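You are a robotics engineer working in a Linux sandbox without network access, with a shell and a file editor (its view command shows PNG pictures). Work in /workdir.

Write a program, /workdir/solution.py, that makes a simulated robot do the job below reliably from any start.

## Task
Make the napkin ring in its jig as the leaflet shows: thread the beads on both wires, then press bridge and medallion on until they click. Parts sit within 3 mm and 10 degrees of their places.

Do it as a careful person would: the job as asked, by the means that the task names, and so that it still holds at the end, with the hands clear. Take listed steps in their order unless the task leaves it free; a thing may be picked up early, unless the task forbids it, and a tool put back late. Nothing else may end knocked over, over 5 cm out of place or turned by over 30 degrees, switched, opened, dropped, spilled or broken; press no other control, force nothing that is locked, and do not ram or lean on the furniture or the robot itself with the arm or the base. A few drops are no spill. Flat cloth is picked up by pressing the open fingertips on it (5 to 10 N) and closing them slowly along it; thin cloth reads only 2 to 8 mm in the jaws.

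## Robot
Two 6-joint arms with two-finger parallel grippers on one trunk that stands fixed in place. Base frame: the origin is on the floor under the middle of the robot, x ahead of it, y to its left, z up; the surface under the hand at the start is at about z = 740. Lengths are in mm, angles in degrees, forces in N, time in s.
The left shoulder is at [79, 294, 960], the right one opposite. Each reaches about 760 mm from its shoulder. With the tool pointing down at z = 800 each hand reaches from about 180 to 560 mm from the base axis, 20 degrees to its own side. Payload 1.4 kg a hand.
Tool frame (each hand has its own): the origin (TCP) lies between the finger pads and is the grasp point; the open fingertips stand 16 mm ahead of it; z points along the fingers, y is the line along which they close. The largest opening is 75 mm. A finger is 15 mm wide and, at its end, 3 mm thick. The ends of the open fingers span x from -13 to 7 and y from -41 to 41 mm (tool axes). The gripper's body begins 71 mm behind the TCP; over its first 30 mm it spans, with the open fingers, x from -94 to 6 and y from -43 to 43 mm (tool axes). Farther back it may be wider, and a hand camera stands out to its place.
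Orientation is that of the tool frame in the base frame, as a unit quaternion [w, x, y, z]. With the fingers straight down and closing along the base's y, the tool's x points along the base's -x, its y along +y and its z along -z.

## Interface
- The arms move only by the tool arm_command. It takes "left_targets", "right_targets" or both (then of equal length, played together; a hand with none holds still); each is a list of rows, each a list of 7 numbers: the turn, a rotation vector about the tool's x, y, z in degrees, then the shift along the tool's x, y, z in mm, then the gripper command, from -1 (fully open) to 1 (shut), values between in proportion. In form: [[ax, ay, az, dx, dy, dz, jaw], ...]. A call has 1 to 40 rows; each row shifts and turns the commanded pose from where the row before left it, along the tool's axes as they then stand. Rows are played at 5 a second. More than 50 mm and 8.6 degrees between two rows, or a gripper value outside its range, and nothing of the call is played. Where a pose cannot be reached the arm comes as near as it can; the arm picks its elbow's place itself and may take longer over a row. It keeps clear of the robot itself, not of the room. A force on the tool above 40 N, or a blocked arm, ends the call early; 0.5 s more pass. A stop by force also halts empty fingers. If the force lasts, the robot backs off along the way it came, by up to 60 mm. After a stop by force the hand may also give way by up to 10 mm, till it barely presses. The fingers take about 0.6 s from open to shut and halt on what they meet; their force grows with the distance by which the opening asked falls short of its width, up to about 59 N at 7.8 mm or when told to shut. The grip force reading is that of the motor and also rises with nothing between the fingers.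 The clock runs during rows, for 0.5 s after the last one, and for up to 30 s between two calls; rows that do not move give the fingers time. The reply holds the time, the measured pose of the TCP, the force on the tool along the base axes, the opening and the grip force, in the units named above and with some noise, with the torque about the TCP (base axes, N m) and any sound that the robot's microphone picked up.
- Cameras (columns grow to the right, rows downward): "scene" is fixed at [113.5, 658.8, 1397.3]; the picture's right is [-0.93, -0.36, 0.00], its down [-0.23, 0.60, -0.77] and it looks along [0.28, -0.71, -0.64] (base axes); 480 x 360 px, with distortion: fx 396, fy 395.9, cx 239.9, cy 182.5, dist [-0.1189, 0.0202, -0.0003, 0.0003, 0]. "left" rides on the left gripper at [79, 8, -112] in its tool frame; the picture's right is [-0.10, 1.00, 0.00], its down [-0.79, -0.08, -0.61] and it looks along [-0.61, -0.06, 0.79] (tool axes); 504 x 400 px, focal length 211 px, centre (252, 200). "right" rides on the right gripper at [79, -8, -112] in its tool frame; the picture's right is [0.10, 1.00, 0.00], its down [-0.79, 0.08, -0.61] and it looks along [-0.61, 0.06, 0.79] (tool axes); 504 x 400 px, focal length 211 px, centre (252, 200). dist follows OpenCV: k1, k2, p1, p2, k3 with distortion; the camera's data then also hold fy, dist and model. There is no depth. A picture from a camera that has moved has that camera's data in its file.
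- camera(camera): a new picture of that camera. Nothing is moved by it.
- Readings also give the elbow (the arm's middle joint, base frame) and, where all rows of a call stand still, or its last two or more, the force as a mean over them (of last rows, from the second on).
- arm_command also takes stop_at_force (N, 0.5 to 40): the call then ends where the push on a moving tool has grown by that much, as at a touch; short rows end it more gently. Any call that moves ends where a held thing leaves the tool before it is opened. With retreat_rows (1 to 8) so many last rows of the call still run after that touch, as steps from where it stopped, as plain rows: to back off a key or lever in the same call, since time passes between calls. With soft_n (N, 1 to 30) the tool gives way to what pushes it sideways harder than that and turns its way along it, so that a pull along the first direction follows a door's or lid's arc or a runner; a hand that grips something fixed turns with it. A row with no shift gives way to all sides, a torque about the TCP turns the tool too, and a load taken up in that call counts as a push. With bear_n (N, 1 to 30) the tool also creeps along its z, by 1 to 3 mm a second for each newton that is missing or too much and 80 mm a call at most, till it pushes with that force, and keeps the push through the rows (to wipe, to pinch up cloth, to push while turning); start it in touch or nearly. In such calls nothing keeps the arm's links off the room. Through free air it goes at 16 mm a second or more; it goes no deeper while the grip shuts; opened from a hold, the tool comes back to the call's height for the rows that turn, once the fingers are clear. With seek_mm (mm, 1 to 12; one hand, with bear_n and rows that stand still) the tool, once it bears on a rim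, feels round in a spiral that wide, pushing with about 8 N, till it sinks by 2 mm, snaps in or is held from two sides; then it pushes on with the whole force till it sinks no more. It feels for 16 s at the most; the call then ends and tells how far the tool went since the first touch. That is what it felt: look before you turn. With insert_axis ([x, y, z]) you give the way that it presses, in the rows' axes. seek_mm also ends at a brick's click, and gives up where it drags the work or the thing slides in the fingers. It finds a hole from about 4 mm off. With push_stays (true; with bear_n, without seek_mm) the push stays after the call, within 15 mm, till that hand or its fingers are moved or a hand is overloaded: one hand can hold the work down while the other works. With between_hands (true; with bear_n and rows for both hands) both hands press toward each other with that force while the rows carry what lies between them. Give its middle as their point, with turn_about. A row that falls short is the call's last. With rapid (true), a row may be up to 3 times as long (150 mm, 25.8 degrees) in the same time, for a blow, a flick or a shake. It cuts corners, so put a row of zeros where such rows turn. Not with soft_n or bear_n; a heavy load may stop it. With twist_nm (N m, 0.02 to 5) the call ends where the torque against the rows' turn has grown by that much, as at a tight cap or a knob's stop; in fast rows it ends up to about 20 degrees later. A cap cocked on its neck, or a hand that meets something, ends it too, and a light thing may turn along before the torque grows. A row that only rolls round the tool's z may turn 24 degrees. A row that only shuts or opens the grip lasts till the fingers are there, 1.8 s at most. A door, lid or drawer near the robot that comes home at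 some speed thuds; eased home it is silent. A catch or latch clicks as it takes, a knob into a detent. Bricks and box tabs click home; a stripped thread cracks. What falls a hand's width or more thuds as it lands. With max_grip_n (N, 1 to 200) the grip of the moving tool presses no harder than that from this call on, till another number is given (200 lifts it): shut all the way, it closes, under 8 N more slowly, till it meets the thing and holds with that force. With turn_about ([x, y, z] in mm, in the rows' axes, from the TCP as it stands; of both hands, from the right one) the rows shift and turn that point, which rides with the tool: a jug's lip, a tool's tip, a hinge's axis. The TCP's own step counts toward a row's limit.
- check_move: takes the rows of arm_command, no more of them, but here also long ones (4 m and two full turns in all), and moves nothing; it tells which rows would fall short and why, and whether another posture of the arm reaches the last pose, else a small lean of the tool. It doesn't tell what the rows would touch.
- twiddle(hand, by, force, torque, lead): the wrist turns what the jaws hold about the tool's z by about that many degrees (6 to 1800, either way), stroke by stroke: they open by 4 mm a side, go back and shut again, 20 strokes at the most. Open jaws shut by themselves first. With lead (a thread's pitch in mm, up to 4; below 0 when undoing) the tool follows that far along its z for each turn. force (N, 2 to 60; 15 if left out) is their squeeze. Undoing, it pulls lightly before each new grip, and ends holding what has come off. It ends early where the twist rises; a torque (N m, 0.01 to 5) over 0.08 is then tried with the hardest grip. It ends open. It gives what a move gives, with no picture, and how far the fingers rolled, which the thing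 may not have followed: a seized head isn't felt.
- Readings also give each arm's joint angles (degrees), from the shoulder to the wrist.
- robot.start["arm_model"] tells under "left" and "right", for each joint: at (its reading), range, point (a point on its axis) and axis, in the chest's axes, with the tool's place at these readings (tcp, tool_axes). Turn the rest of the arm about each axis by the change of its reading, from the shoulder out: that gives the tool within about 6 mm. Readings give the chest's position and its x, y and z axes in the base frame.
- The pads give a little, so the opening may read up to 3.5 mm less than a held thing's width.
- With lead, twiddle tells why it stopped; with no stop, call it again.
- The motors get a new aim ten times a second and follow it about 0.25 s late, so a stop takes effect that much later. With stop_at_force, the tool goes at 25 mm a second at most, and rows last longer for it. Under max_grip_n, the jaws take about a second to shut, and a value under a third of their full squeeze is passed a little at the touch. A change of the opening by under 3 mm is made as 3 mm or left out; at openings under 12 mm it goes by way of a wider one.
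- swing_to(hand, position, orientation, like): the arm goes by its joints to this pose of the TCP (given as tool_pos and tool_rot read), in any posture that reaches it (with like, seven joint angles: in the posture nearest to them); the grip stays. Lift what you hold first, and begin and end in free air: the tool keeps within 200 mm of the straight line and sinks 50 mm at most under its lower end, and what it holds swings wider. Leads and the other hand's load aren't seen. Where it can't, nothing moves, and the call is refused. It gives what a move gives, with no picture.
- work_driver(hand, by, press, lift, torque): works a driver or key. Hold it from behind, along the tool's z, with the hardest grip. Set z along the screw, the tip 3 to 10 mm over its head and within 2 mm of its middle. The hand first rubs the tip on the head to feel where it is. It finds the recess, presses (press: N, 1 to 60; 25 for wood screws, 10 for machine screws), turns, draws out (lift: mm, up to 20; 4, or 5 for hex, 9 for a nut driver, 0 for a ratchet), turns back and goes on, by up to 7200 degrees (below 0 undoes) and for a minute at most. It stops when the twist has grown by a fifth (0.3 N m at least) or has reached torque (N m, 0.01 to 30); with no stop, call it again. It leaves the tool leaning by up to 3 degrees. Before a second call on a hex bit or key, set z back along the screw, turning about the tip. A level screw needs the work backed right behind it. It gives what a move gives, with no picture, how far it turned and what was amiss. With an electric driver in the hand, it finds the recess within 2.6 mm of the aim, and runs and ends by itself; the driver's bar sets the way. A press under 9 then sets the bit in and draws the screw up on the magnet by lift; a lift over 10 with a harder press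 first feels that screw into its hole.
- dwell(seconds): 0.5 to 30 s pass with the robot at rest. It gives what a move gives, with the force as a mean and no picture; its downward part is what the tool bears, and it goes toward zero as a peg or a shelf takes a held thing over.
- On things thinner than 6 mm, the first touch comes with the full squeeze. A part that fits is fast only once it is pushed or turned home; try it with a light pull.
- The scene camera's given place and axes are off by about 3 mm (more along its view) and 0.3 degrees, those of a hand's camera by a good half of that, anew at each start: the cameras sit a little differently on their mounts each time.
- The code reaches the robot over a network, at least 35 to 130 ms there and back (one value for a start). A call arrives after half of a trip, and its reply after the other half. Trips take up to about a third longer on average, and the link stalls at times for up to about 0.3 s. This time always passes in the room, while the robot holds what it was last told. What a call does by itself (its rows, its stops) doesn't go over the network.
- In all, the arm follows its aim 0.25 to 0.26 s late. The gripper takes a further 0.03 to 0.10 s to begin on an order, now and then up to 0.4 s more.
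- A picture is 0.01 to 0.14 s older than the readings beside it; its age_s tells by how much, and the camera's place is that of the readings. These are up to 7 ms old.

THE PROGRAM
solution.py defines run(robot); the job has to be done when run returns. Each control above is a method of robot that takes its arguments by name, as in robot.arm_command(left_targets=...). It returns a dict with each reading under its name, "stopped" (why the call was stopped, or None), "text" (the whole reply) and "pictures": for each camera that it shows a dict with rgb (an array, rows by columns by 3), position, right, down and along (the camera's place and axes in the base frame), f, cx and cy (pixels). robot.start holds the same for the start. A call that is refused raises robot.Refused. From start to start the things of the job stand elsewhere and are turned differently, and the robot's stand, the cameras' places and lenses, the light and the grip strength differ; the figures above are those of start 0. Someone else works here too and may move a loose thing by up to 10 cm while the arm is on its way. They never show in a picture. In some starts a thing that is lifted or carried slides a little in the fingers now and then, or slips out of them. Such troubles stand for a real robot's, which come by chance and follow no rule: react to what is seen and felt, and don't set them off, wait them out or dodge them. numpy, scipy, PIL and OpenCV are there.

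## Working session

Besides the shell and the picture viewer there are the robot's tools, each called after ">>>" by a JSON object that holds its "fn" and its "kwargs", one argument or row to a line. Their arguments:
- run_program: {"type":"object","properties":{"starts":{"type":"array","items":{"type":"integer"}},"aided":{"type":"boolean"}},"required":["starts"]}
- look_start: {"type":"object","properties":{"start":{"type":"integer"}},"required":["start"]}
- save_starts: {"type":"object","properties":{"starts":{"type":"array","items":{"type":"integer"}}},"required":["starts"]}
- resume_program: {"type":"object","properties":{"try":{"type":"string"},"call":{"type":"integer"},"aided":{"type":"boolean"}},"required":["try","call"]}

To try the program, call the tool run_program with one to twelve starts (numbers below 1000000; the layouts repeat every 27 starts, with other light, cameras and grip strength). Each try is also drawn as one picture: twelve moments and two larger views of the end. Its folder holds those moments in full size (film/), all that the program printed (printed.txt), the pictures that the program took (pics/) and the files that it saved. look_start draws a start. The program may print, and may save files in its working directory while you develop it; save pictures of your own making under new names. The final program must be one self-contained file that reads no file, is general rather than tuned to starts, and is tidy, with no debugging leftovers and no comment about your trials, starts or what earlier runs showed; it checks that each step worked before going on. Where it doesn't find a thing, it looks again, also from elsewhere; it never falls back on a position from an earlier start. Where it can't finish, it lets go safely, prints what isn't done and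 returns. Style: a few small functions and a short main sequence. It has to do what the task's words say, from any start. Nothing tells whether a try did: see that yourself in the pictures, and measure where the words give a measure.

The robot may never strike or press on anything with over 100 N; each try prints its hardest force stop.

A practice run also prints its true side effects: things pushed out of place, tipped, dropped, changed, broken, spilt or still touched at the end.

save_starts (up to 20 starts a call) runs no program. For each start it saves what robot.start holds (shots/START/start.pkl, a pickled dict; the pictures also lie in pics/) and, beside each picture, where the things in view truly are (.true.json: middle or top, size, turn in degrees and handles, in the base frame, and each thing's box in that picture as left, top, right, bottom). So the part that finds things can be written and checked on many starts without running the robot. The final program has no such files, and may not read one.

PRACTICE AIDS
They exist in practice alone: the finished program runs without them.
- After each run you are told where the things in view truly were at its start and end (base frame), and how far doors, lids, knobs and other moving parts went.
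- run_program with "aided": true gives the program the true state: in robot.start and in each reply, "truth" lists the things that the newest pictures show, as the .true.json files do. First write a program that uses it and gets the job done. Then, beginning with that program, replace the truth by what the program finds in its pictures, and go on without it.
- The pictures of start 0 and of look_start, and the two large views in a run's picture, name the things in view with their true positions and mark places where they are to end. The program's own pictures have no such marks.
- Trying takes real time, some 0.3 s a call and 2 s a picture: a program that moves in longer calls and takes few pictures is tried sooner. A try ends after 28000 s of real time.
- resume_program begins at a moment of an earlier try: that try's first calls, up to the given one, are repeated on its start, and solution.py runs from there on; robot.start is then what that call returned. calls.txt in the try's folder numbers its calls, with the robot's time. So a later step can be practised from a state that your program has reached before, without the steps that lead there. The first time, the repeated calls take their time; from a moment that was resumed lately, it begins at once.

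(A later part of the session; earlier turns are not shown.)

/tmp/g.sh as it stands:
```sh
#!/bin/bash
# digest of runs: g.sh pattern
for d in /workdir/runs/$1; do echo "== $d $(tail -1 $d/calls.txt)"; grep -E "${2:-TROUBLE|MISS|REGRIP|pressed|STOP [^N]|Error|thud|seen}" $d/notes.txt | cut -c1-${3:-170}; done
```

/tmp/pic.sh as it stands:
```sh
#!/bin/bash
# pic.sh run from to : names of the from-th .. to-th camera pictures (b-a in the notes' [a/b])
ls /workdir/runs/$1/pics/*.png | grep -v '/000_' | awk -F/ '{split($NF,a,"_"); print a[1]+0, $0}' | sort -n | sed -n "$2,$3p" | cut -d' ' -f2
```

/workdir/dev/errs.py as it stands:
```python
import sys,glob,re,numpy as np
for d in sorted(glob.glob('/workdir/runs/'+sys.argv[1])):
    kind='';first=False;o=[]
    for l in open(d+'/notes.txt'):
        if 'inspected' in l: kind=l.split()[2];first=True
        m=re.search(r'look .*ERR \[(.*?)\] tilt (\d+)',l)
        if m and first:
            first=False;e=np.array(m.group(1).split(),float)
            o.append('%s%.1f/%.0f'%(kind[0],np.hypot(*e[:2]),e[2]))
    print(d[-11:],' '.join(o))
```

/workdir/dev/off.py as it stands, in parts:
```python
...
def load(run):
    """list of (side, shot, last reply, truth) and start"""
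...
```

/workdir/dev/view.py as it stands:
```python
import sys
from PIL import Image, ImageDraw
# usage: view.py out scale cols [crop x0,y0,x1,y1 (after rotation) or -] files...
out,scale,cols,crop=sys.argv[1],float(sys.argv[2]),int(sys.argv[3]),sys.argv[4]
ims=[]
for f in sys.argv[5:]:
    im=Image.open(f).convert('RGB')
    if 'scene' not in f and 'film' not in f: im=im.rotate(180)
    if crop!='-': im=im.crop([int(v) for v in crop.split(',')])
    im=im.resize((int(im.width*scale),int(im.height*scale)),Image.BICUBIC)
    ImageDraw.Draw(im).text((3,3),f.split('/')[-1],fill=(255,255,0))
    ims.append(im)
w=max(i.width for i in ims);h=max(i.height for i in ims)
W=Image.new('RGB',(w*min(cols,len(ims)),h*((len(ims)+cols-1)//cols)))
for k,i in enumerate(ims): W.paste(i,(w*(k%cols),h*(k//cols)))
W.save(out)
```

>>> {"fn": "run_program", "kwargs": {
  "starts": [40,62,91,119,147,177,205,233,261,289,317,345],
  "aided": true
}}

```text
start 40: the program ran to its end; ended at 650 s after 510 calls; force stops 0; side effects: none; picture: runs/023_start40/film.png
truly, at the start (base frame, mm): white bead middle [397.0, 38.0, 747.0], turned -63.0 degrees; white bead middle [411.0, -32.0, 747.0], turned -134.0 degrees; blue bead middle [489.0, -217.0, 757.0], turned 96.0 degrees; blue bead middle [336.0, -75.0, 747.0], turned -142.0 degrees; white bead middle [543.0, -85.0, 747.0], turned -81.0 degrees; white bead middle [591.0, -102.0, 747.0], turned -87.0 degrees; gold bead middle [468.0, -169.0, 755.0], turned -100.0 degrees; gold bead middle [535.0, -135.0, 747.0], turned 139.0 degrees; brass bridge middle [356.0, -235.0, 748.0], turned 77.0 degrees; jar medallion middle [306.0, 63.0, 746.0], turned -96.0 degrees; small roof middle [570.0, 303.0, 762.0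], turned -95.0 degrees; large roof middle [590.0, 475.0, 767.0], turned -86.0 degrees; brass ring frame middle [475.0, -50.0, 785.0], turned -90.0 degrees; drip pan middle [548.0, -415.0, 758.0], turned 180.0 degrees; green bead middle [427.0, 76.0, 757.0], turned 180.0 degrees; drip pan middle [548.0, -500.0, 758.0], turned 180.0 degrees
truly, at the end (base frame, mm): white bead middle [474.0, -80.0, 793.0], turned -126.0 degrees; white bead middle [475.0, -20.0, 793.0], turned -128.0 degrees; blue bead middle [475.0, -79.0, 779.0], turned 111.0 degrees; blue bead middle [474.0, -20.0, 779.0], turned -154.0 degrees; white bead middle [475.0, -79.0, 765.0], turned -82.0 degrees; white bead middle [474.0, -20.0, 765.0], turned -75.0 degrees; gold bead middle [475.0, -80.0, 805.0], turned -84.0 degrees; gold bead middle [474.0, -20.0, 805.0], turned 20.0 degrees; brass bridge middle [475.0, -50.0, 820.0], turned 90.0 degrees; jar medallion middle [475.0, -50.0, 828.0], turned -90.0 degrees; drip pan middle [548.0, -415.0, 758.0], turned 180.0 degrees; small roof middle [570.0, 303.0, 762.0], turned -95.0 degrees; green bead middle [427.0, 76.0, 757.0], turned 180.0 degrees; drip pan middle [548.0, -500.0, 758.0], turned 180.0 degrees; green bead middle [523.0, 124.0, 757.0], turned 180.0 degrees; large roof middle [590.0, 475.0, 767.0], turned -86.0 degrees

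start 62: the program ran to its end; ended at 632 s after 495 calls; force stops 0; side effects: none; picture: runs/023_start62/film.png
truly, at the start (base frame, mm): white bead middle [580.0, 123.0, 747.0], turned -161.0 degrees; white bead middle [385.0, 104.0, 747.0], turned -126.0 degrees; blue bead middle [596.0, 82.0, 747.0], turned 134.0 degrees; blue bead middle [383.0, 25.0, 747.0], turned -87.0 degrees; white bead middle [314.0, -51.0, 747.0], turned -138.0 degrees; white bead middle [544.0, 70.0, 747.0], turned -172.0 degrees; gold bead middle [319.0, 148.0, 745.0], turned 4.0 degrees; gold bead middle [405.0, 65.0, 745.0], turned 102.0 degrees; brass bridge middle [589.0, -154.0, 746.0], turned 58.0 degrees; jar medallion middle [457.0, -90.0, 756.0], turned -80.0 degrees; green bead middle [427.0, 176.0, 757.0], turned 180.0 degrees; brass ring frame middle [475.0, 50.0, 785.0], turned -90.0 degrees; green bead middle [523.0, 224.0, 757.0], turned 180.0 degrees; drip pan middle [548.0, -315.0, 758.0], turned 180.0 degrees; drip pan middle [548.0, -400.0, 758.0], turned 180.0 degrees; candle cup middle [632.0, -315.0, 770.0], turned 180.0 degrees
truly, at the end (base frame, mm): white bead middle [475.0, 19.0, 765.0], turned -174.0 degrees; white bead middle [475.0, 79.0, 793.0], turned -128.0 degrees; blue bead middle [475.0, 20.0, 779.0], turned 129.0 degrees; blue bead middle [475.0, 80.0, 779.0], turned -80.0 degrees; white bead middle [474.0, 20.0, 793.0], turned -149.0 degrees; white bead middle [474.0, 79.0, 765.0], turned 172.0 degrees; gold bead middle [474.0, 20.0, 805.0], turned 4.0 degrees; gold bead middle [475.0, 80.0, 805.0], turned 126.0 degrees; brass bridge middle [475.0, 50.0, 820.0], turned -90.0 degrees; jar medallion middle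 [475.0, 50.0, 828.0], turned -90.0 degrees; green bead middle [427.0, 176.0, 757.0], turned 180.0 degrees; drip pan middle [548.0, -315.0, 758.0], turned 180.0 degrees; green bead middle [523.0, 224.0, 757.0], turned 180.0 degrees; drip pan middle [548.0, -400.0, 758.0], turned 180.0 degrees; small roof middle [570.0, 403.0, 762.0], turned -95.0 degrees; candle cup middle [632.0, -315.0, 770.0], turned 180.0 degrees

start 91: the program ran to its end; ended at 583 s after 448 calls; force stops 0; side effects: none; picture: runs/023_start91/film.png
truly, at the start (base frame, mm): white bead middle [596.0, 123.0, 747.0], turned 64.0 degrees; white bead middle [347.0, -104.0, 747.0], turned -155.0 degrees; blue bead middle [363.0, -3.0, 747.0], turned -158.0 degrees; blue bead middle [409.0, 62.0, 747.0], turned 172.0 degrees; white bead middle [353.0, -65.0, 747.0], turned 166.0 degrees; white bead middle [555.0, -4.0, 747.0], turned 178.0 degrees; gold bead middle [369.0, 49.0, 745.0], turned 158.0 degrees; gold bead middle [611.0, 39.0, 745.0], turned -93.0 degrees; brass bridge middle [548.0, 65.0, 746.0], turned 31.0 degrees; jar medallion middle [582.0, -119.0, 747.0], turned -166.0 degrees; green bead middle [427.0, 176.0, 757.0], turned 180.0 degrees; brass ring frame middle [475.0, 50.0, 785.0], turned -90.0 degrees; green bead middle [523.0, 224.0, 757.0], turned 180.0 degrees; drip pan middle [548.0, -315.0, 758.0], turned 180.0 degrees; drip pan middle [548.0, -400.0, 758.0], turned 180.0 degrees; candle cup middle [632.0, -315.0, 770.0], turned 180.0 degrees
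truly, at the end (base frame, mm): white bead middle [475.0, 79.0, 765.0], turned 53.0 degrees; white bead middle [475.0, 20.0, 793.0], turned -156.0 degrees; blue bead middle [475.0, 79.0, 779.0], turned -139.0 degrees; blue bead middle [475.0, 20.0, 779.0], turned -178.0 degrees; white bead middle [475.0, 79.0, 793.0], turned 136.0 degrees; white bead middle [475.0, 20.0, 765.0], turned 162.0 degrees; gold bead middle [475.0, 20.0, 805.0], turned 172.0 degrees; gold bead middle [475.0, 79.0, 805.0], turned -84.0 degrees; brass bridge middle [475.0, 50.0, 820.0], turned 90.0 degrees; jar medallion middle [475.0, 50.0, 828.0], turned -89.0 degrees; green bead middle [427.0, 176.0, 757.0], turned 180.0 degrees; drip pan middle [548.0, -315.0, 758.0], turned 180.0 degrees; green bead middle [523.0, 224.0, 757.0], turned 180.0 degrees; drip pan middle [548.0, -400.0, 758.0], turned 180.0 degrees; small roof middle [570.0, 403.0, 762.0], turned -95.0 degrees; drip pan middle [548.0, -485.0, 758.0], turned 180.0 degrees

start 119: the program ran to its end; ended at 623 s after 477 calls; force stops 0; side effects: none; picture: runs/023_start119/film.png
truly, at the start (base frame, mm): white bead middle [583.0, 17.0, 747.0], turned -178.0 degrees; white bead middle [404.0, -11.0, 747.0], turned 119.0 degrees; blue bead middle [605.0, 60.0, 747.0], turned 50.0 degrees; blue bead middle [558.0, -63.0, 747.0], turned 20.0 degrees; white bead middle [406.0, 70.0, 747.0], turned 78.0 degrees; white bead middle [312.0, 124.0, 747.0], turned 175.0 degrees; gold bead middle [349.0, 23.0, 745.0], turned -72.0 degrees; gold bead middle [386.0, 28.0, 745.0], turned -174.0 degrees; brass bridge middle [494.0, -122.0, 756.0], turned 64.0 degrees; jar medallion middle [317.0,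 -49.0, 746.0], turned 139.0 degrees; green bead middle [427.0, 126.0, 757.0], turned 180.0 degrees; brass ring frame middle [475.0, 0.0, 785.0], turned -90.0 degrees; green bead middle [523.0, 174.0, 757.0], turned 180.0 degrees; small roof middle [570.0, 353.0, 762.0], turned -95.0 degrees; drip pan middle [548.0, -365.0, 758.0], turned 180.0 degrees
truly, at the end (base frame, mm): white bead middle [475.0, 29.0, 793.0], turned 162.0 degrees; white bead middle [474.0, -31.0, 765.0], turned 127.0 degrees; blue bead middle [475.0, -31.0, 779.0], turned 37.0 degrees; blue bead middle [475.0, 29.0, 779.0], turned 28.0 degrees; white bead middle [475.0, 29.0, 765.0], turned 74.0 degrees; white bead middle [475.0, -30.0, 793.0], turned 177.0 degrees; gold bead middle [475.0, 30.0, 805.0], turned -52.0 degrees; gold bead middle [476.0, -30.0, 805.0], turned -164.0 degrees; brass bridge middle [475.0, 0.0, 820.0], turned 90.0 degrees; jar medallion middle [475.0, 0.0, 828.0], turned -90.0 degrees; green bead middle [427.0, 126.0, 757.0], turned 180.0 degrees; drip pan middle [548.0, -365.0, 758.0], turned 180.0 degrees; green bead middle [523.0, 174.0, 757.0], turned 180.0 degrees; small roof middle [570.0, 353.0, 762.0], turned -95.0 degrees; drip pan middle [548.0, -450.0, 758.0], turned 180.0 degrees; drip pan middle [548.0, -535.0, 758.0], turned 180.0 degrees

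start 147: the program ran to its end; ended at 461 s after 269 calls; force stops 0; side effects: none; picture: runs/023_start147/film.png
truly, at the start (base frame, mm): white bead middle [635.0, 177.0, 757.0], turned 95.0 degrees; white bead middle [667.0, 108.0, 747.0], turned 122.0 degrees; blue bead middle [398.0, 31.0, 747.0], turned 99.0 degrees; blue bead middle [567.0, 217.0, 757.0], turned -107.0 degrees; white bead middle [465.0, -119.0, 747.0], turned -30.0 degrees; white bead middle [637.0, 49.0, 747.0], turned -29.0 degrees; gold bead middle [504.0, 112.0, 745.0], turned -32.0 degrees; gold bead middle [455.0, 76.0, 745.0], turned -86.0 degrees; brass bridge middle [409.0, 126.0, 746.0], turned -18.0 degrees; jar medallion middle [466.0, -5.0, 746.0], turned -70.0 degrees; green bead middle [527.0, 176.0, 757.0], turned 180.0 degrees; green bead middle [623.0, 224.0, 757.0], turned 180.0 degrees; brass ring frame middle [575.0, 50.0, 785.0], turned -90.0 degrees; drip pan middle [648.0, -400.0, 758.0], turned 180.0 degrees; drip pan middle [648.0, -485.0, 758.0], turned 180.0 degrees; drip pan middle [648.0, -315.0, 758.0], turned 180.0 degrees
truly, at the end (base frame, mm): white bead middle [635.0, 177.0, 757.0], turned 95.0 degrees; white bead middle [667.0, 108.0, 747.0], turned 122.0 degrees; blue bead middle [398.0, 31.0, 747.0], turned 99.0 degrees; white bead middle [465.0, -119.0, 747.0], turned -30.0 degrees; white bead middle [637.0, 49.0, 747.0], turned -29.0 degrees; gold bead middle [504.0, 112.0, 745.0], turned -32.0 degrees; gold bead middle [455.0, 76.0, 745.0], turned -86.0 degrees; jar medallion middle [466.0, -5.0, 746.0], turned -70.0 degrees; brass ring frame middle [575.0, 50.0, 785.0], turned -90.0 degrees; leaflet middle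 [851.0, 58.0, 873.0], turned -81.0 degrees; drip pan middle [648.0, -315.0, 758.0], turned 180.0 degrees; candle cup middle [732.0, -315.0, 770.0], turned 180.0 degrees; green bead middle [623.0, 224.0, 757.0], turned 180.0 degrees; drip pan middle [648.0, -400.0, 758.0], turned 180.0 degrees; candle cup middle [732.0, -400.0, 770.0], turned 180.0 degrees; small roof middle [670.0, 403.0, 762.0], turned -95.0 degrees
Trying again: the white cannot be reached.
Trying again: the white cannot be reached.
Trying again: the white cannot be reached.
Trying again: the white cannot be reached.
Trying again: the white cannot be reached.
Trying again: the white cannot be reached.
Traceback (most recent call last):
  File "solution.py", line 1457, in run
    try: main(Proxy(robot))
         ~~~~^^^^^^^^^^^^^^
  File "solution.py", line 1428, in main
    build_in(bench, part)
    ~~~~~~~~^^^^^^^^^^^^^
  File "solution.py", line 1419, in build_in
    raise Trouble(f"the {part.kind} could not be put on")
<run_path>.Trouble: the white could not be put on

start 177: the program ran to its end; ended at 555 s after 453 calls; force stops 0; side effects: none; picture: runs/023_start177/film.png
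truly, at the start (base frame, mm): white bead middle [303.0, 32.0, 747.0], turned -20.0 degrees; white bead middle [463.0, -104.0, 757.0], turned -173.0 degrees; blue bead middle [528.0, 164.0, 757.0], turned 25.0 degrees; blue bead middle [423.0, 90.0, 747.0], turned -140.0 degrees; white bead middle [523.0, 54.0, 747.0], turned 167.0 degrees; white bead middle [572.0, 110.0, 747.0], turned 77.0 degrees; gold bead middle [600.0, 21.0, 745.0], turned 150.0 degrees; gold bead middle [452.0, -140.0, 755.0], turned 115.0 degrees; brass bridge middle [303.0, 174.0, 746.0], turned -162.0 degrees; jar medallion middle [368.0, 18.0, 746.0], turned -97.0 degrees; green bead middle [427.0, 176.0, 757.0], turned 180.0 degrees; brass ring frame middle [475.0, 50.0, 785.0], turned -90.0 degrees; green bead middle [523.0, 224.0, 757.0], turned 180.0 degrees; drip pan middle [548.0, -315.0, 758.0], turned 180.0 degrees; candle cup middle [632.0, -315.0, 770.0], turned 180.0 degrees; drip pan middle [548.0, -400.0, 758.0], turned 180.0 degrees
truly, at the end (base frame, mm): white bead middle [476.0, 79.0, 793.0], turned -12.0 degrees; white bead middle [476.0, 19.0, 793.0], turned -169.0 degrees; blue bead middle [476.0, 79.0, 779.0], turned 53.0 degrees; blue bead middle [476.0, 19.0, 779.0], turned -171.0 degrees; white bead middle [476.0, 80.0, 765.0], turned 135.0 degrees; white bead middle [476.0, 20.0, 765.0], turned 54.0 degrees; gold bead middle [476.0, 19.0, 805.0], turned 155.0 degrees; gold bead middle [476.0, 80.0, 805.0], turned 141.0 degrees; brass bridge middle [475.0, 50.0, 820.0], turned 90.0 degrees; jar medallion middle [475.0, 50.0, 828.0], turned -91.0 degrees; green bead middle [523.0, 224.0, 757.0], turned 180.0 degrees; drip pan middle [548.0, -315.0, 758.0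], turned 180.0 degrees; drip pan middle [548.0, -400.0, 758.0], turned 180.0 degrees; small roof middle [570.0, 403.0, 762.0], turned -95.0 degrees; drip pan middle [548.0, -485.0, 758.0], turned 180.0 degrees; candle cup middle [632.0, -315.0, 770.0], turned 180.0 degrees

start 205: the program ran to its end; ended at 677 s after 523 calls; force stops 0; side effects: none; picture: runs/023_start205/film.png
truly, at the start (base frame, mm): white bead middle [591.0, 35.0, 747.0], turned -62.0 degrees; white bead middle [344.0, 140.0, 747.0], turned -31.0 degrees; blue bead middle [451.0, 90.0, 747.0], turned 107.0 degrees; blue bead middle [489.0, 237.0, 757.0], turned -104.0 degrees; white bead middle [473.0, -35.0, 747.0], turned 135.0 degrees; white bead middle [606.0, 95.0, 747.0], turned 153.0 degrees; gold bead middle [426.0, 45.0, 745.0], turned -62.0 degrees; gold bead middle [440.0, 3.0, 745.0], turned -55.0 degrees; brass bridge middle [521.0, -129.0, 756.0], turned -25.0 degrees; jar medallion middle [383.0, -130.0, 746.0], turned -103.0 degrees; green bead middle [477.0, 176.0, 757.0], turned 180.0 degrees; brass ring frame middle [525.0, 50.0, 785.0], turned -90.0 degrees; green bead middle [573.0, 224.0, 757.0], turned 180.0 degrees
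truly, at the end (base frame, mm): white bead middle [525.0, 79.0, 765.0], turned -96.0 degrees; white bead middle [525.0, 80.0, 793.0], turned -20.0 degrees; blue bead middle [525.0, 80.0, 779.0], turned 109.0 degrees; blue bead middle [525.0, 20.0, 779.0], turned -143.0 degrees; white bead middle [525.0, 19.0, 765.0], turned 99.0 degrees; white bead middle [525.0, 19.0, 793.0], turned 130.0 degrees; gold bead middle [526.0, 20.0, 805.0], turned -52.0 degrees; gold bead middle [525.0, 79.0, 805.0], turned -36.0 degrees; brass bridge middle [525.0, 50.0, 820.0], turned 90.0 degrees; jar medallion middle [525.0, 50.0, 828.0], turned -90.0 degrees; green bead middle [477.0, 176.0, 757.0], turned 180.0 degrees; green bead middle [573.0, 224.0, 757.0], turned 180.0 degrees; drip pan middle [598.0, -315.0, 758.0], turned 180.0 degrees; drip pan middle [598.0, -400.0, 758.0], turned 180.0 degrees; small roof middle [620.0, 403.0, 762.0], turned -95.0 degrees; drip pan middle [598.0, -485.0, 758.0], turned 180.0 degrees

start 233: the program ran to its end; ended at 552 s after 426 calls; force stops 0; side effects: none; picture: runs/023_start233/film.png
truly, at the start (base frame, mm): white bead middle [321.0, 19.0, 747.0], turned -150.0 degrees; white bead middle [609.0, 142.0, 747.0], turned -66.0 degrees; blue bead middle [390.0, 33.0, 747.0], turned -96.0 degrees; blue bead middle [456.0, -53.0, 757.0], turned 132.0 degrees; white bead middle [531.0, 236.0, 757.0], turned -16.0 degrees; white bead middle [580.0, 39.0, 747.0], turned -108.0 degrees; gold bead middle [383.0, 104.0, 745.0], turned -17.0 degrees; gold bead middle [339.0, 132.0, 745.0], turned -138.0 degrees; brass bridge middle [357.0, -73.0, 746.0], turned 102.0 degrees; jar medallion middle [543.0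, 125.0, 746.0], turned -128.0 degrees; green bead middle [427.0, 226.0, 757.0], turned 180.0 degrees; brass ring frame middle [475.0, 100.0, 785.0], turned -90.0 degrees; green bead middle [523.0, 274.0, 757.0], turned 180.0 degrees; drip pan middle [548.0, -265.0, 758.0], turned 180.0 degrees
truly, at the end (base frame, mm): white bead middle [475.0, 70.0, 793.0], turned -130.0 degrees; white bead middle [474.0, 69.0, 765.0], turned -98.0 degrees; blue bead middle [475.0, 129.0, 779.0], turned -77.0 degrees; blue bead middle [475.0, 70.0, 779.0], turned 145.0 degrees; white bead middle [475.0, 129.0, 793.0], turned -77.0 degrees; white bead middle [475.0, 129.0, 765.0], turned -108.0 degrees; gold bead middle [475.0, 70.0, 805.0], turned -3.0 degrees; gold bead middle [475.0, 130.0, 805.0], turned -136.0 degrees; brass bridge middle [475.0, 100.0, 820.0], turned 90.0 degrees; jar medallion middle [475.0, 100.0, 828.0], turned -89.0 degrees; green bead middle [523.0, 274.0, 757.0], turned 180.0 degrees; drip pan middle [548.0, -350.0, 758.0], turned 180.0 degrees; drip pan middle [548.0, -265.0, 758.0], turned 180.0 degrees; drip pan middle [548.0, -435.0, 758.0], turned 180.0 degrees; brass ring frame middle [475.0, 100.0, 785.0], turned -90.0 degrees; small roof middle [570.0, 453.0, 762.0], turned -95.0 degrees

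start 261: the program ran to its end; ended at 565 s after 446 calls; force stops 0; side effects: none; picture: runs/023_start261/film.png
truly, at the start (base frame, mm): white bead middle [484.0, -193.0, 757.0], turned 113.0 degrees; white bead middle [554.0, -29.0, 747.0], turned 24.0 degrees; blue bead middle [366.0, -104.0, 747.0], turned 70.0 degrees; blue bead middle [282.0, 11.0, 747.0], turned 63.0 degrees; white bead middle [629.0, -23.0, 747.0], turned -125.0 degrees; white bead middle [550.0, 20.0, 747.0], turned 112.0 degrees; gold bead middle [284.0, -113.0, 745.0], turned -14.0 degrees; gold bead middle [584.0, 19.0, 745.0], turned -91.0 degrees; brass bridge middle [325.0, 68.0, 746.0], turned 88.0 degrees; jar medallion middle [360.0, -23.0, 746.0], turned 37.0 degrees; brass ring frame middle [475.0, -50.0, 785.0], turned -90.0 degrees; drip pan middle [548.0, -415.0, 758.0], turned 180.0 degrees; large roof middle [590.0, 475.0, 767.0], turned -86.0 degrees; small roof middle [570.0, 303.0, 762.0], turned -95.0 degrees; green bead middle [427.0, 76.0, 757.0], turned 180.0 degrees; drip pan middle [548.0, -500.0, 758.0], turned 180.0 degrees
truly, at the end (base frame, mm): white bead middle [475.0, -80.0, 793.0], turned 125.0 degrees; white bead middle [475.0, -20.0, 765.0], turned 40.0 degrees; blue bead middle [475.0, -20.0, 779.0], turned 69.0 degrees; blue bead middle [475.0, -80.0, 779.0], turned 50.0 degrees; white bead middle [475.0, -20.0, 793.0], turned -122.0 degrees; white bead middle [475.0, -79.0, 765.0], turned 112.0 degrees; gold bead middle [475.0, -80.0, 805.0], turned -26.0 degrees; gold bead middle [475.0, -20.0, 805.0], turned -121.0 degrees; brass bridge middle [475.0, -50.0, 820.0], turned 90.0 degrees; jar medallion middle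 [475.0, -50.0, 828.0], turned -91.0 degrees; drip pan middle [548.0, -415.0, 758.0], turned 180.0 degrees; small roof middle [570.0, 303.0, 762.0], turned -95.0 degrees; green bead middle [427.0, 76.0, 757.0], turned 180.0 degrees; drip pan middle [548.0, -500.0, 758.0], turned 180.0 degrees; green bead middle [523.0, 124.0, 757.0], turned 180.0 degrees; large roof middle [590.0, 475.0, 767.0], turned -86.0 degrees

start 289: the program ran to its end; ended at 687 s after 549 calls; force stops 0; side effects: none; picture: runs/023_start289/film.png
truly, at the start (base frame, mm): white bead middle [386.0, -73.0, 747.0], turned -8.0 degrees; white bead middle [339.0, -21.0, 747.0], turned 122.0 degrees; blue bead middle [335.0, 92.0, 747.0], turned -156.0 degrees; blue bead middle [482.0, -103.0, 757.0], turned -87.0 degrees; white bead middle [358.0, 28.0, 747.0], turned 117.0 degrees; white bead middle [403.0, 24.0, 747.0], turned -73.0 degrees; gold bead middle [412.0, 118.0, 745.0], turned 5.0 degrees; gold bead middle [441.0, 58.0, 745.0], turned 63.0 degrees; brass bridge middle [643.0, -86.0, 746.0], turned 53.0 degrees; jar medallion middle [655.0, 76.0, 746.0], turned 59.0 degrees; green bead middle [477.0, 176.0, 757.0], turned 180.0 degrees; brass ring frame middle [525.0, 50.0, 785.0], turned -90.0 degrees; green bead middle [573.0, 224.0, 757.0], turned 180.0 degrees; drip pan middle [598.0, -315.0, 758.0], turned 180.0 degrees
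truly, at the end (base frame, mm): white bead middle [525.0, 79.0, 793.0], turned -17.0 degrees; white bead middle [525.0, 20.0, 793.0], turned 106.0 degrees; blue bead middle [525.0, 80.0, 779.0], turned -146.0 degrees; blue bead middle [525.0, 20.0, 779.0], turned -127.0 degrees; white bead middle [524.0, 20.0, 765.0], turned 126.0 degrees; white bead middle [525.0, 80.0, 765.0], turned -41.0 degrees; gold bead middle [524.0, 20.0, 805.0], turned -1.0 degrees; gold bead middle [525.0, 79.0, 805.0], turned 64.0 degrees; brass bridge middle [525.0, 50.0, 820.0], turned 90.0 degrees; jar medallion middle [525.0, 50.0, 828.0], turned -91.0 degrees; green bead middle [477.0, 176.0, 757.0], turned 180.0 degrees; green bead middle [573.0, 224.0, 757.0], turned 180.0 degrees; drip pan middle [598.0, -315.0, 758.0], turned 180.0 degrees; drip pan middle [598.0, -400.0, 758.0], turned 180.0 degrees; small roof middle [620.0, 403.0, 762.0], turned -95.0 degrees; drip pan middle [598.0, -485.0, 758.0], turned 180.0 degrees

start 317: the program ran to its end; ended at 612 s after 466 calls; force stops 0; side effects: none; picture: runs/023_start317/film.png
truly, at the start (base frame, mm): white bead middle [317.0, -74.0, 747.0], turned 79.0 degrees; white bead middle [405.0, 13.0, 747.0], turned -78.0 degrees; blue bead middle [583.0, 143.0, 757.0], turned 82.0 degrees; blue bead middle [286.0, 101.0, 747.0], turned 71.0 degrees; white bead middle [553.0, -25.0, 747.0], turned -39.0 degrees; white bead middle [304.0, 161.0, 747.0], turned -56.0 degrees; gold bead middle [370.0, -66.0, 745.0], turned -102.0 degrees; gold bead middle [527.0, 133.0, 755.0], turned 35.0 degrees; brass bridge middle [481.0, -117.0, 756.0], turned 51.0 degrees; jar medallion middle [318.0,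 32.0, 746.0], turned 143.0 degrees; green bead middle [427.0, 126.0, 757.0], turned -180.0 degrees; brass ring frame middle [475.0, 0.0, 785.0], turned -90.0 degrees; green bead middle [523.0, 174.0, 757.0], turned -180.0 degrees; drip pan middle [548.0, -365.0, 758.0], turned -180.0 degrees; drip pan middle [548.0, -450.0, 758.0], turned -180.0 degrees; candle cup middle [632.0, -365.0, 770.0], turned -180.0 degrees
truly, at the end (base frame, mm): white bead middle [475.0, 30.0, 793.0], turned 68.0 degrees; white bead middle [475.0, -29.0, 765.0], turned -78.0 degrees; blue bead middle [475.0, 30.0, 779.0], turned 40.0 degrees; blue bead middle [475.0, -30.0, 779.0], turned 87.0 degrees; white bead middle [475.0, 30.0, 765.0], turned -17.0 degrees; white bead middle [474.0, -30.0, 793.0], turned -63.0 degrees; gold bead middle [475.0, -29.0, 805.0], turned -113.0 degrees; gold bead middle [475.0, 30.0, 805.0], turned -62.0 degrees; brass bridge middle [475.0, 0.0, 820.0], turned 90.0 degrees; jar medallion middle [475.0, 0.0, 828.0], turned -89.0 degrees; green bead middle [427.0, 126.0, 757.0], turned -180.0 degrees; drip pan middle [548.0, -365.0, 758.0], turned -180.0 degrees; small roof middle [570.0, 353.0, 762.0], turned -95.0 degrees; green bead middle [523.0, 174.0, 757.0], turned -180.0 degrees; drip pan middle [548.0, -450.0, 758.0], turned -180.0 degrees; drip pan middle [548.0, -535.0, 758.0], turned -180.0 degrees

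start 345: the program ran to its end; ended at 662 s after 506 calls; force stops 0; side effects: none; picture: runs/023_start345/film.png
truly, at the start (base frame, mm): white bead middle [323.0, 148.0, 747.0], turned 147.0 degrees; white bead middle [618.0, 155.0, 747.0], turned -76.0 degrees; blue bead middle [322.0, -141.0, 747.0], turned 61.0 degrees; blue bead middle [435.0, 60.0, 747.0], turned -40.0 degrees; white bead middle [350.0, -53.0, 747.0], turned -117.0 degrees; white bead middle [389.0, 18.0, 747.0], turned -108.0 degrees; gold bead middle [536.0, 53.0, 745.0], turned 130.0 degrees; gold bead middle [556.0, -151.0, 755.0], turned -168.0 degrees; brass bridge middle [554.0, -63.0, 746.0], turned 162.0 degrees; jar medallion middle [322.0, 79.0, 746.0], turned -151.0 degrees; green bead middle [427.0, 126.0, 757.0], turned -180.0 degrees; brass ring frame middle [475.0, 0.0, 785.0], turned -90.0 degrees; green bead middle [523.0, 174.0, 757.0], turned -180.0 degrees; small roof middle [570.0, 353.0, 762.0], turned -95.0 degrees
truly, at the end (base frame, mm): white bead middle [475.0, 30.0, 793.0], turned 147.0 degrees; white bead middle [475.0, -29.0, 793.0], turned -106.0 degrees; blue bead middle [475.0, -29.0, 779.0], turned 59.0 degrees; blue bead middle [474.0, 30.0, 779.0], turned -53.0 degrees; white bead middle [475.0, -29.0, 765.0], turned -127.0 degrees; white bead middle [474.0, 30.0, 765.0], turned -98.0 degrees; gold bead middle [475.0, 31.0, 805.0], turned 99.0 degrees; gold bead middle [475.0, -29.0, 805.0], turned -148.0 degrees; brass bridge middle [475.0, 0.0, 820.0], turned 90.0 degrees; jar medallion middle [475.0, 0.0, 828.0], turned -89.0 degrees; green bead middle [427.0, 126.0, 757.0], turned -180.0 degrees; drip pan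 middle [548.0, -365.0, 758.0], turned -180.0 degrees; small roof middle [570.0, 353.0, 762.0], turned -95.0 degrees; green bead middle [523.0, 174.0, 757.0], turned -180.0 degrees; drip pan middle [548.0, -450.0, 758.0], turned -180.0 degrees; drip pan middle [548.0, -535.0, 758.0], turned -180.0 degrees
```

```bash
cd /workdir; /tmp/g.sh '023*' 'TROUBLE|MISS|pressed|STOP [^N]|Error|thud|NOT ON' 100; echo; grep -v steer runs/023_start147/notes.txt | cut -c1-420 | head -8; python dev/errs.py '023*'
```

```text
== /workdir/runs/023_start119 477 622.5 s arm_command
[316/391] pressed 1 of 1 33 [1.9, -0.4, 18.1] 0.05084434386675696
[376/466] pressed 2 of 2 29 [-0.6, 1.3, 19.5] 0.8557164770706862
== /workdir/runs/023_start147 269 460.6 s camera
[13/23] TROUBLE the white cannot be reached
[16/29] NOT ON
[38/69] TROUBLE the white cannot be reached
[41/75] NOT ON
[62/114] TROUBLE the white cannot be reached
[65/120] NOT ON
[85/158] TROUBLE the white cannot be reached
[88/164] NOT ON
[108/202] TROUBLE the white cannot be reached
[111/208] NOT ON
[131/246] TROUBLE the white cannot be reached
[134/252] NOT ON
== /workdir/runs/023_start177 453 554.8 s arm_command
[263/325] MISS 0 0
[320/397] pressed 1 of 1 32 [0.9, 2.5, 23.6] 1.2038633848158042
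[358/443] pressed 2 of 2 7 [1.5, -0.8, 14.5] 0.6923283550330268
== /workdir/runs/023_start205 523 677.1 s arm_command
[345/436] pressed 1 of 1 48 [0.0, -0.8, 21.0] 0.3322827584196375
[405/513] pressed 2 of 2 30 [1.3, -1.4, 18.7] 0.48419980687491204
== /workdir/runs/023_start233 426 551.8 s arm_command
[300/371] pressed 1 of 1 22 [1.2, 0.7, 18.6] 0.013479976326692622
[336/416] pressed 2 of 2 9 [-1.7, 0.0, 14.3] 0.2902798314234616
== /workdir/runs/023_start261 446 565.0 s arm_command
[316/386] pressed 1 of 1 20 [2.1, 1.6, 13.9] 0.32896829244977255
[357/436] pressed 2 of 2 9 [-3.2, -2.1, 13.3] 0.11768096493611324
== /workdir/runs/023_start289 549 687.0 s arm_command
[358/453] pressed 1 of 1 61 [-0.5, -1.6, 25.5] 0.47180321860052743
[426/539] pressed 2 of 2 19 [0.1, 3.0, 17.7] 0.4134403616575355
== /workdir/runs/023_start317 466 611.5 s arm_command
[326/411] pressed 1 of 1 34 [2.3, 2.2, 16.1] 0.35621860208223666
[363/456] pressed 2 of 2 6 [-3.8, 3.4, 6.8] 1.1395123429154381
== /workdir/runs/023_start345 506 662.2 s arm_command
[343/432] pressed 1 of 1 46 [0.7, 0.5, 24.0] 0.0810675611609355
[393/496] pressed 2 of 2 24 [2.0, -1.5, 15.1] 0.9387356960643558
== /workdir/runs/023_start40 510 650.2 s arm_command
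[147/185] MISS 0 0
[334/418] pressed 1 of 1 29 [-1.3, -0.9, 20.3] 0.6329291089680993
[398/500] pressed 2 of 2 37 [0.7, -1.7, 17.4] 0.772367508310154
== /workdir/runs/023_start62 495 631.9 s arm_command
[321/397] pressed 1 of 1 21 [1.2, 0.8, 11.9] 0.5638879961569927
[389/484] pressed 2 of 2 36 [0.8, 0.8, 15.3] 0.40770794707232483
== /workdir/runs/023_start91 448 582.7 s arm_command
[305/378] pressed 1 of 1 29 [0.9, 0.0, 15.8] 1.3273198446240144
[353/438] pressed 2 of 2 19 [-2.2, -1.9, 10.4] 2.145309882547224

[11/19] parts [('medallion', array([-109.,  -55.,   11.])), ('bridge', array([-165.,   79.,    6.])), ('green', array([-48., 126.,  17.])), ('green', array([ 48., 174.,  17.])), ('blue', array([-178.,  -18.,    7.])), ('blue', array([ -8., 168.,  17.])), ('gold', array([-120.,   26.,    6.])), ('gold', array([-72.,  62.,   6.])), ('white', array([61., -0.,  7.])), ('white', array([92., 60.,  7.])), ('white', array([-
[13/23] inspected white [62.12 -1.15  6.21] [ 0. -0.  1.] ERR [ 0.1 -0.2 -0.8] tilt 0 yaw -29
[13/23] TROUBLE the white cannot be reached
[14/25]    colours {'white': 0.0, 'blue': 0.0, 'gold': 0.0, 'green': 0.0}
[15/27]    colours {'white': 0.0, 'blue': 0.0, 'gold': 0.5, 'green': 0.0}
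[16/29]    colours {'white': 0.0, 'blue': 0.0, 'gold': 0.0, 'green': 0.0}
[16/29] NOT ON
[27/48] parts [('medallion', array([-109.,  -55.,   11.])), ('bridge', array([-165.,   79.,    6.])), ('green', array([-48., 126.,  17.])), ('green', array([ 48., 174.,  17.])), ('blue', array([-178.,  -18.,    7.])), ('blue', array([ -8., 168.,  17.])), ('gold', array([-120.,   26.,    6.])), ('gold', array([-72.,  62.,   6.])), ('white', array([61., -0.,  7.])), ('white', array([91., 60.,  7.])), ('white', array([-
23_start119 w1.8/-1 w0.3/-1 b0.9/-1 b0.6/-0 w2.0/1 w0.6/-1 g0.3/0 g0.6/-0 b1.3/-0 m0.2/-0
23_start147 
23_start177 w0.7/0 w0.8/-1 b0.8/-1 b0.9/0 w0.5/-0 w1.2/0 g1.4/0 g0.5/-2 b0.4/-1 m0.6/-0
23_start205 w0.5/-0 w0.6/-1 b0.5/-0 b0.3/-0 w0.5/-0 w0.6/-2 g0.7/-1 g0.3/-1 b0.8/-1 m0.4/0
23_start233 w0.6/-1 w1.0/-1 b0.6/-0 b0.5/-0 w1.1/0 w0.1/-1 g0.7/-0 g0.6/0 b2.8/-1 m0.3/0
23_start261 w0.3/-0 w0.3/-1 b0.3/0 b0.7/0 w1.3/-1 w0.1/-0 g0.5/0 g0.5/-0 b1.8/-1 m0.0/0
23_start289 w1.0/-0 w1.3/-0 b0.7/-0 b0.8/-1 w0.2/-1 w1.3/-1 g0.2/-0 g0.4/-2 b0.4/-1 m0.4/0
23_start317 w0.7/-0 w0.8/-1 b0.7/-0 b0.4/-1 w0.8/0 w1.0/-0 g1.2/0 g0.1/0 b1.5/-1 m0.2/-1
23_start345 w0.2/-1 w0.8/0 b0.6/-0 b0.8/0 w0.4/-1 w0.1/-0 g0.4/-1 g1.1/0 b1.0/-1 m0.6/-0
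023_start40 w0.7/-1 w1.0/0 b0.8/-1 b0.1/0 w1.8/-0 w1.5/0 g0.7/-0 g0.6/-0 b1.3/1 m0.6/-0
023_start62 w0.8/-0 w0.4/-1 b0.4/-1 b0.4/-0 w0.2/-1 w1.0/1 g0.4/-0 g0.8/-0 b0.5/-0 m0.2/-0
023_start91 w0.4/-0 w0.4/-2 b0.3/-0 b0.5/-0 w1.1/0 w0.5/-0 g0.8/-1 g1.5/-0 b1.0/-0 m1.1/-2
```

```bash
cd /workdir; cat dev/t_plan.py
```

```text
import sys,time,json; sys.path.insert(0,'/workdir/dev')
from off import *
exec(open('dev/tail_log.py').read().split('def show')[1].join(['def show','']))
class R: pass
def synth(s):
    T={}
    for f in glob.glob(f'/workdir/shots/{s}/pics/*.true.json'):
        for t in json.load(open(f))['things']: T[(t['name'],tuple(t['centre']))]=t
    c=np.array([t for t in T.values() if 'frame' in t['name']][0]['centre']);c[2]=740
    r=R();r.start=pickle.load(open(f'/workdir/shots/{s}/start.pkl','rb'));b=Bench(r);b.leaflet=np.array([0,178. if s not in(25,19,7) else 195])
    for a in b.arms: a.model.errors[6:9]=WORK_MIDDLE[:3,3]-c
    for t in T.values():
        if t['name'] not in KIND: continue
        k=KIND[t['name']];P=pose(np.array(t['centre'])-c)
        if k=='medallion': P=P@turn('z',t['yaw'])@turn('x',t['tilt'])@turn('z',90)@shift(z=6)
        elif k=='bridge': P=P@turn('z',t['yaw'])@turn('x',t['tilt'])@shift(z=-3)
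        else: P=P@turn('z',t['yaw'])@turn('y',min(t['tilt'],180-t['tilt']))
        p=Part(k,P)
        if k=='bridge': p.rest()
        b.parts.append(p)
    return b,c
if __name__=='__main__':
  kinds=sys.argv[1].split(',')
  for s in map(int,sys.argv[2:] or range(27)):
    b,c=synth(s)
    for kind in('bead','bridge','medallion'):
      for f in [p for p in b.parts if p.kind==kind or kind=='bead' and p.kind in BEAD_ORDER]:
        for rep in range(4):
          if kind not in kinds: break
          t0=time.time()
          if f.kind in BEADS: G=shift(0,30,89)@spins('z',range(0,360,10));C=np.zeros(36)
          elif f.kind=='bridge': G=np.array([shift(0,0,77)@turn('z',y)@turn('x',r) for y in(90,-90) for r in(0,4,-4,8,-8)]);C=np.array([0,.44,.44,1.8,1.8]*2)
          else: G=shift(0,0,94.5)[None];C=np.zeros(1)
          try: pl,direct=choose_plan(b,f,G,C,(4.5,6,9,12)[rep])
          except Trouble as e: print(s,f.kind,f.middle,e);break
          tag='' if direct else 'REGRIP'
          if f.kind not in BEADS or tag or pl.cost>3.5: print(s,f.kind,f.middle.round().astype(int),'%.0fs c%.1f'%(time.time()-t0,pl.cost),tag,('g%d '%(pl.opening-pl.width)+show(f,pl)).replace('  ',' ').replace('  ',' ').replace('[ ','['))
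          if direct: break
          f.pose=pl.place.copy()
          if f.kind in BEADS and angle(f.pose[:3,2]*np.sign(f.pose[2,2]),UP)<25: f.pose=pose(f.middle)
          f.rest()
        b.parts.remove(f)
      if kind=='bead': b.built=[Part('white',shift(0,y,z)) for y in WIRE_Y for z in(25,39,53,64)]
      if kind=='bridge': b.built.append(Part('bridge',shift(0,0,76)@turn('z',90)))
```

```bash
cd /workdir; cd dev; python t_plan.py bead 2>&1 | cut -c1-250; cd ..; python - <<'P'
import sys; sys.path.insert(0,'dev')
from off import *
L=pickle.load(open('runs/023_start147/log.pkl','rb'))
print(L[0][2].keys()); print(L[0][2]['chest position'] if 'chest position' in L[0][2] else '')
import json
print(L[0][2]['arm_model']['left'])
P
```

```text
0 white [-135  143    8] 3s c7.6 REGRIP g10 left w17.0 pad[2.5 0. 12. ] pick z[0.03 0.36 -0.93] y[1. -0.09 -0. ] q[-39 41 112 39 -17 55] | put [-170. -150. 9.] z[0.38 -0.66 -0.64] y[0.87 0.5 0. ] q[-58 38 127 -35 1 1]
2 gold [-106   82    7] 1s c1.5 REGRIP g14 left w15.0 pad[2.5 0. 12. ] pick z[0.07 0.12 -0.99] y[0.87 -0.5 0. ] q[-46 56 74 51 -8 74] | put [-110. 0. 6.] z[0.5 -0.5 -0.71] y[0.71 0.71 0. ] q[-45 42 113 -21 0 0]
3 blue [57 89  8] 2s c11.2 REGRIP g14 left w17.0 pad[2.5 0. 12. ] pick z[0.16 -0.68 -0.72] y[0.97 0.22 0. ] q[-3 51 87 26 42 68] | put [-170. 30. 8.] z[-0.33 -0.09 -0.94] y[-0.26 0.97 0. ] q[-22 46 101 49 12 -36]
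13 gold [ 60 -85   7] 2s c5.8 REGRIP g8 right w15.0 pad[1. 0. 12.7] pick z[0.41 -0.36 -0.84] y[0.66 0.75 0. ] q[25 55 77 33 30 62] | put [-170. -60. 7.] z[-0.37 0.21 -0.91] y[0.5 0.87 0. ] q[21 47 102 48 -19 48]
26 white [ 2 70  7] 0s c3.7  g14 left w17.0 pad[-1. 0. 13.4] pick z[0.02 -0.5 -0.87] y[1. 0.03 0. ] q[-23 50 87 30 27 62] | put [0. 30. 89.] z[0.38 -0.32 -0.87] y[0.64 0.77 0. ] q[-32 36 92 22 4 7]
dict_keys(['stopped', 'text', 'time', 'left_tool_pos', 'left_tool_rot', 'left_ft_force', 'left_torque', 'left_opening', 'left_grip_force', 'left_joint angles', 'left_elbow', 'right_tool_pos', 'right_tool_rot', 'right_ft_force', 'right_torque', 'right_opening', 'right_grip_force', 'right_joint angles', 'right_elbow', 'chest position', 'chest axes', 'truth', 'pictures', 'arm_model'])
[0.3, -0.0, 960.0]
{'at': [14.98, 11.74, 0.0, 94.18, 74.26, 90.07, 14.85], 'range': [[-148.0, 173.0], [-88.0, 118.0], [0.0, 0.0], [2.0, 175.0], [-88.0, 88.0], [2.0, 178.0], [-118.0, 118.0]], 'point': [[60.0, 300.0, -40.9], [79.3, 294.8, 0.0], [79.3, 294.8, 0.0], [131.2, 280.9, 258.5], [374.7, 215.8, 248.9], [412.6, 205.7, 174.8], [374.4, 215.9, 139.6]], 'axis': [[0.0, 0.0, -1.0], [0.2585, 0.966, 0.0], [0.0, 0.0, 0.0], [0.2585, 0.966, 0.0], [0.2585, 0.966, 0.0], [0.966, -0.2585, -0.0033], [0.0029, -0.0021, 1.0]], 'slides': [False, False, False, False, False, False, False], 'tcp': [330.0, 216.3, 8.8], 'tool_axes': [[-1.0, 0.0023, 0.0029], [0.0023, 1.0, 0.0021], [-0.0029, 0.0021, -1.0]]}
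```

```bash
cd /workdir; grep parts runs/023_start147/notes.txt | cut -c380- | head -3; for d in runs/02[23]*; do grep -m1 parts $d/notes.txt | grep -o '\[[^]]*\]$' | tr '\n' ' '; done; echo; python dev/view.py v/a.png 1 3 - $(/tmp/pic.sh 023_start147 1 9)
```

```text
ray([92., 60.,  7.])), ('white', array([-113., -170.,    7.])), ('white', array([ 58., 128.,  17.]))] [ -0.15 185.26]
ray([91., 60.,  7.])), ('white', array([-113., -170.,    7.])), ('white', array([ 60., 130.,  17.]))] [ -0.15 185.3 ]
ray([91., 60.,  7.])), ('white', array([-113., -170.,    7.])), ('white', array([ 58., 128.,  17.]))] [ -0.15 185.15]
[ -0.23 211.18] [ -0.15 195.65] [  0.  162.5] [  0.05 215.25] [  0.05 174.9 ] [ -0.15 207.24] [ -0.03 168.19] [  0.12 203.44] [ -0.03 207.38] [ -0.15 185.26] [  0.1  178.15] [  0.12 143.62] [  0.12 193.12] [  0.  213.5] [  0.05 199.43] [  0.03 194.48] [  0.05 182.59] [ -0.15 195.8 ] [  0.  186.5] [  0.03 174.47] 
```

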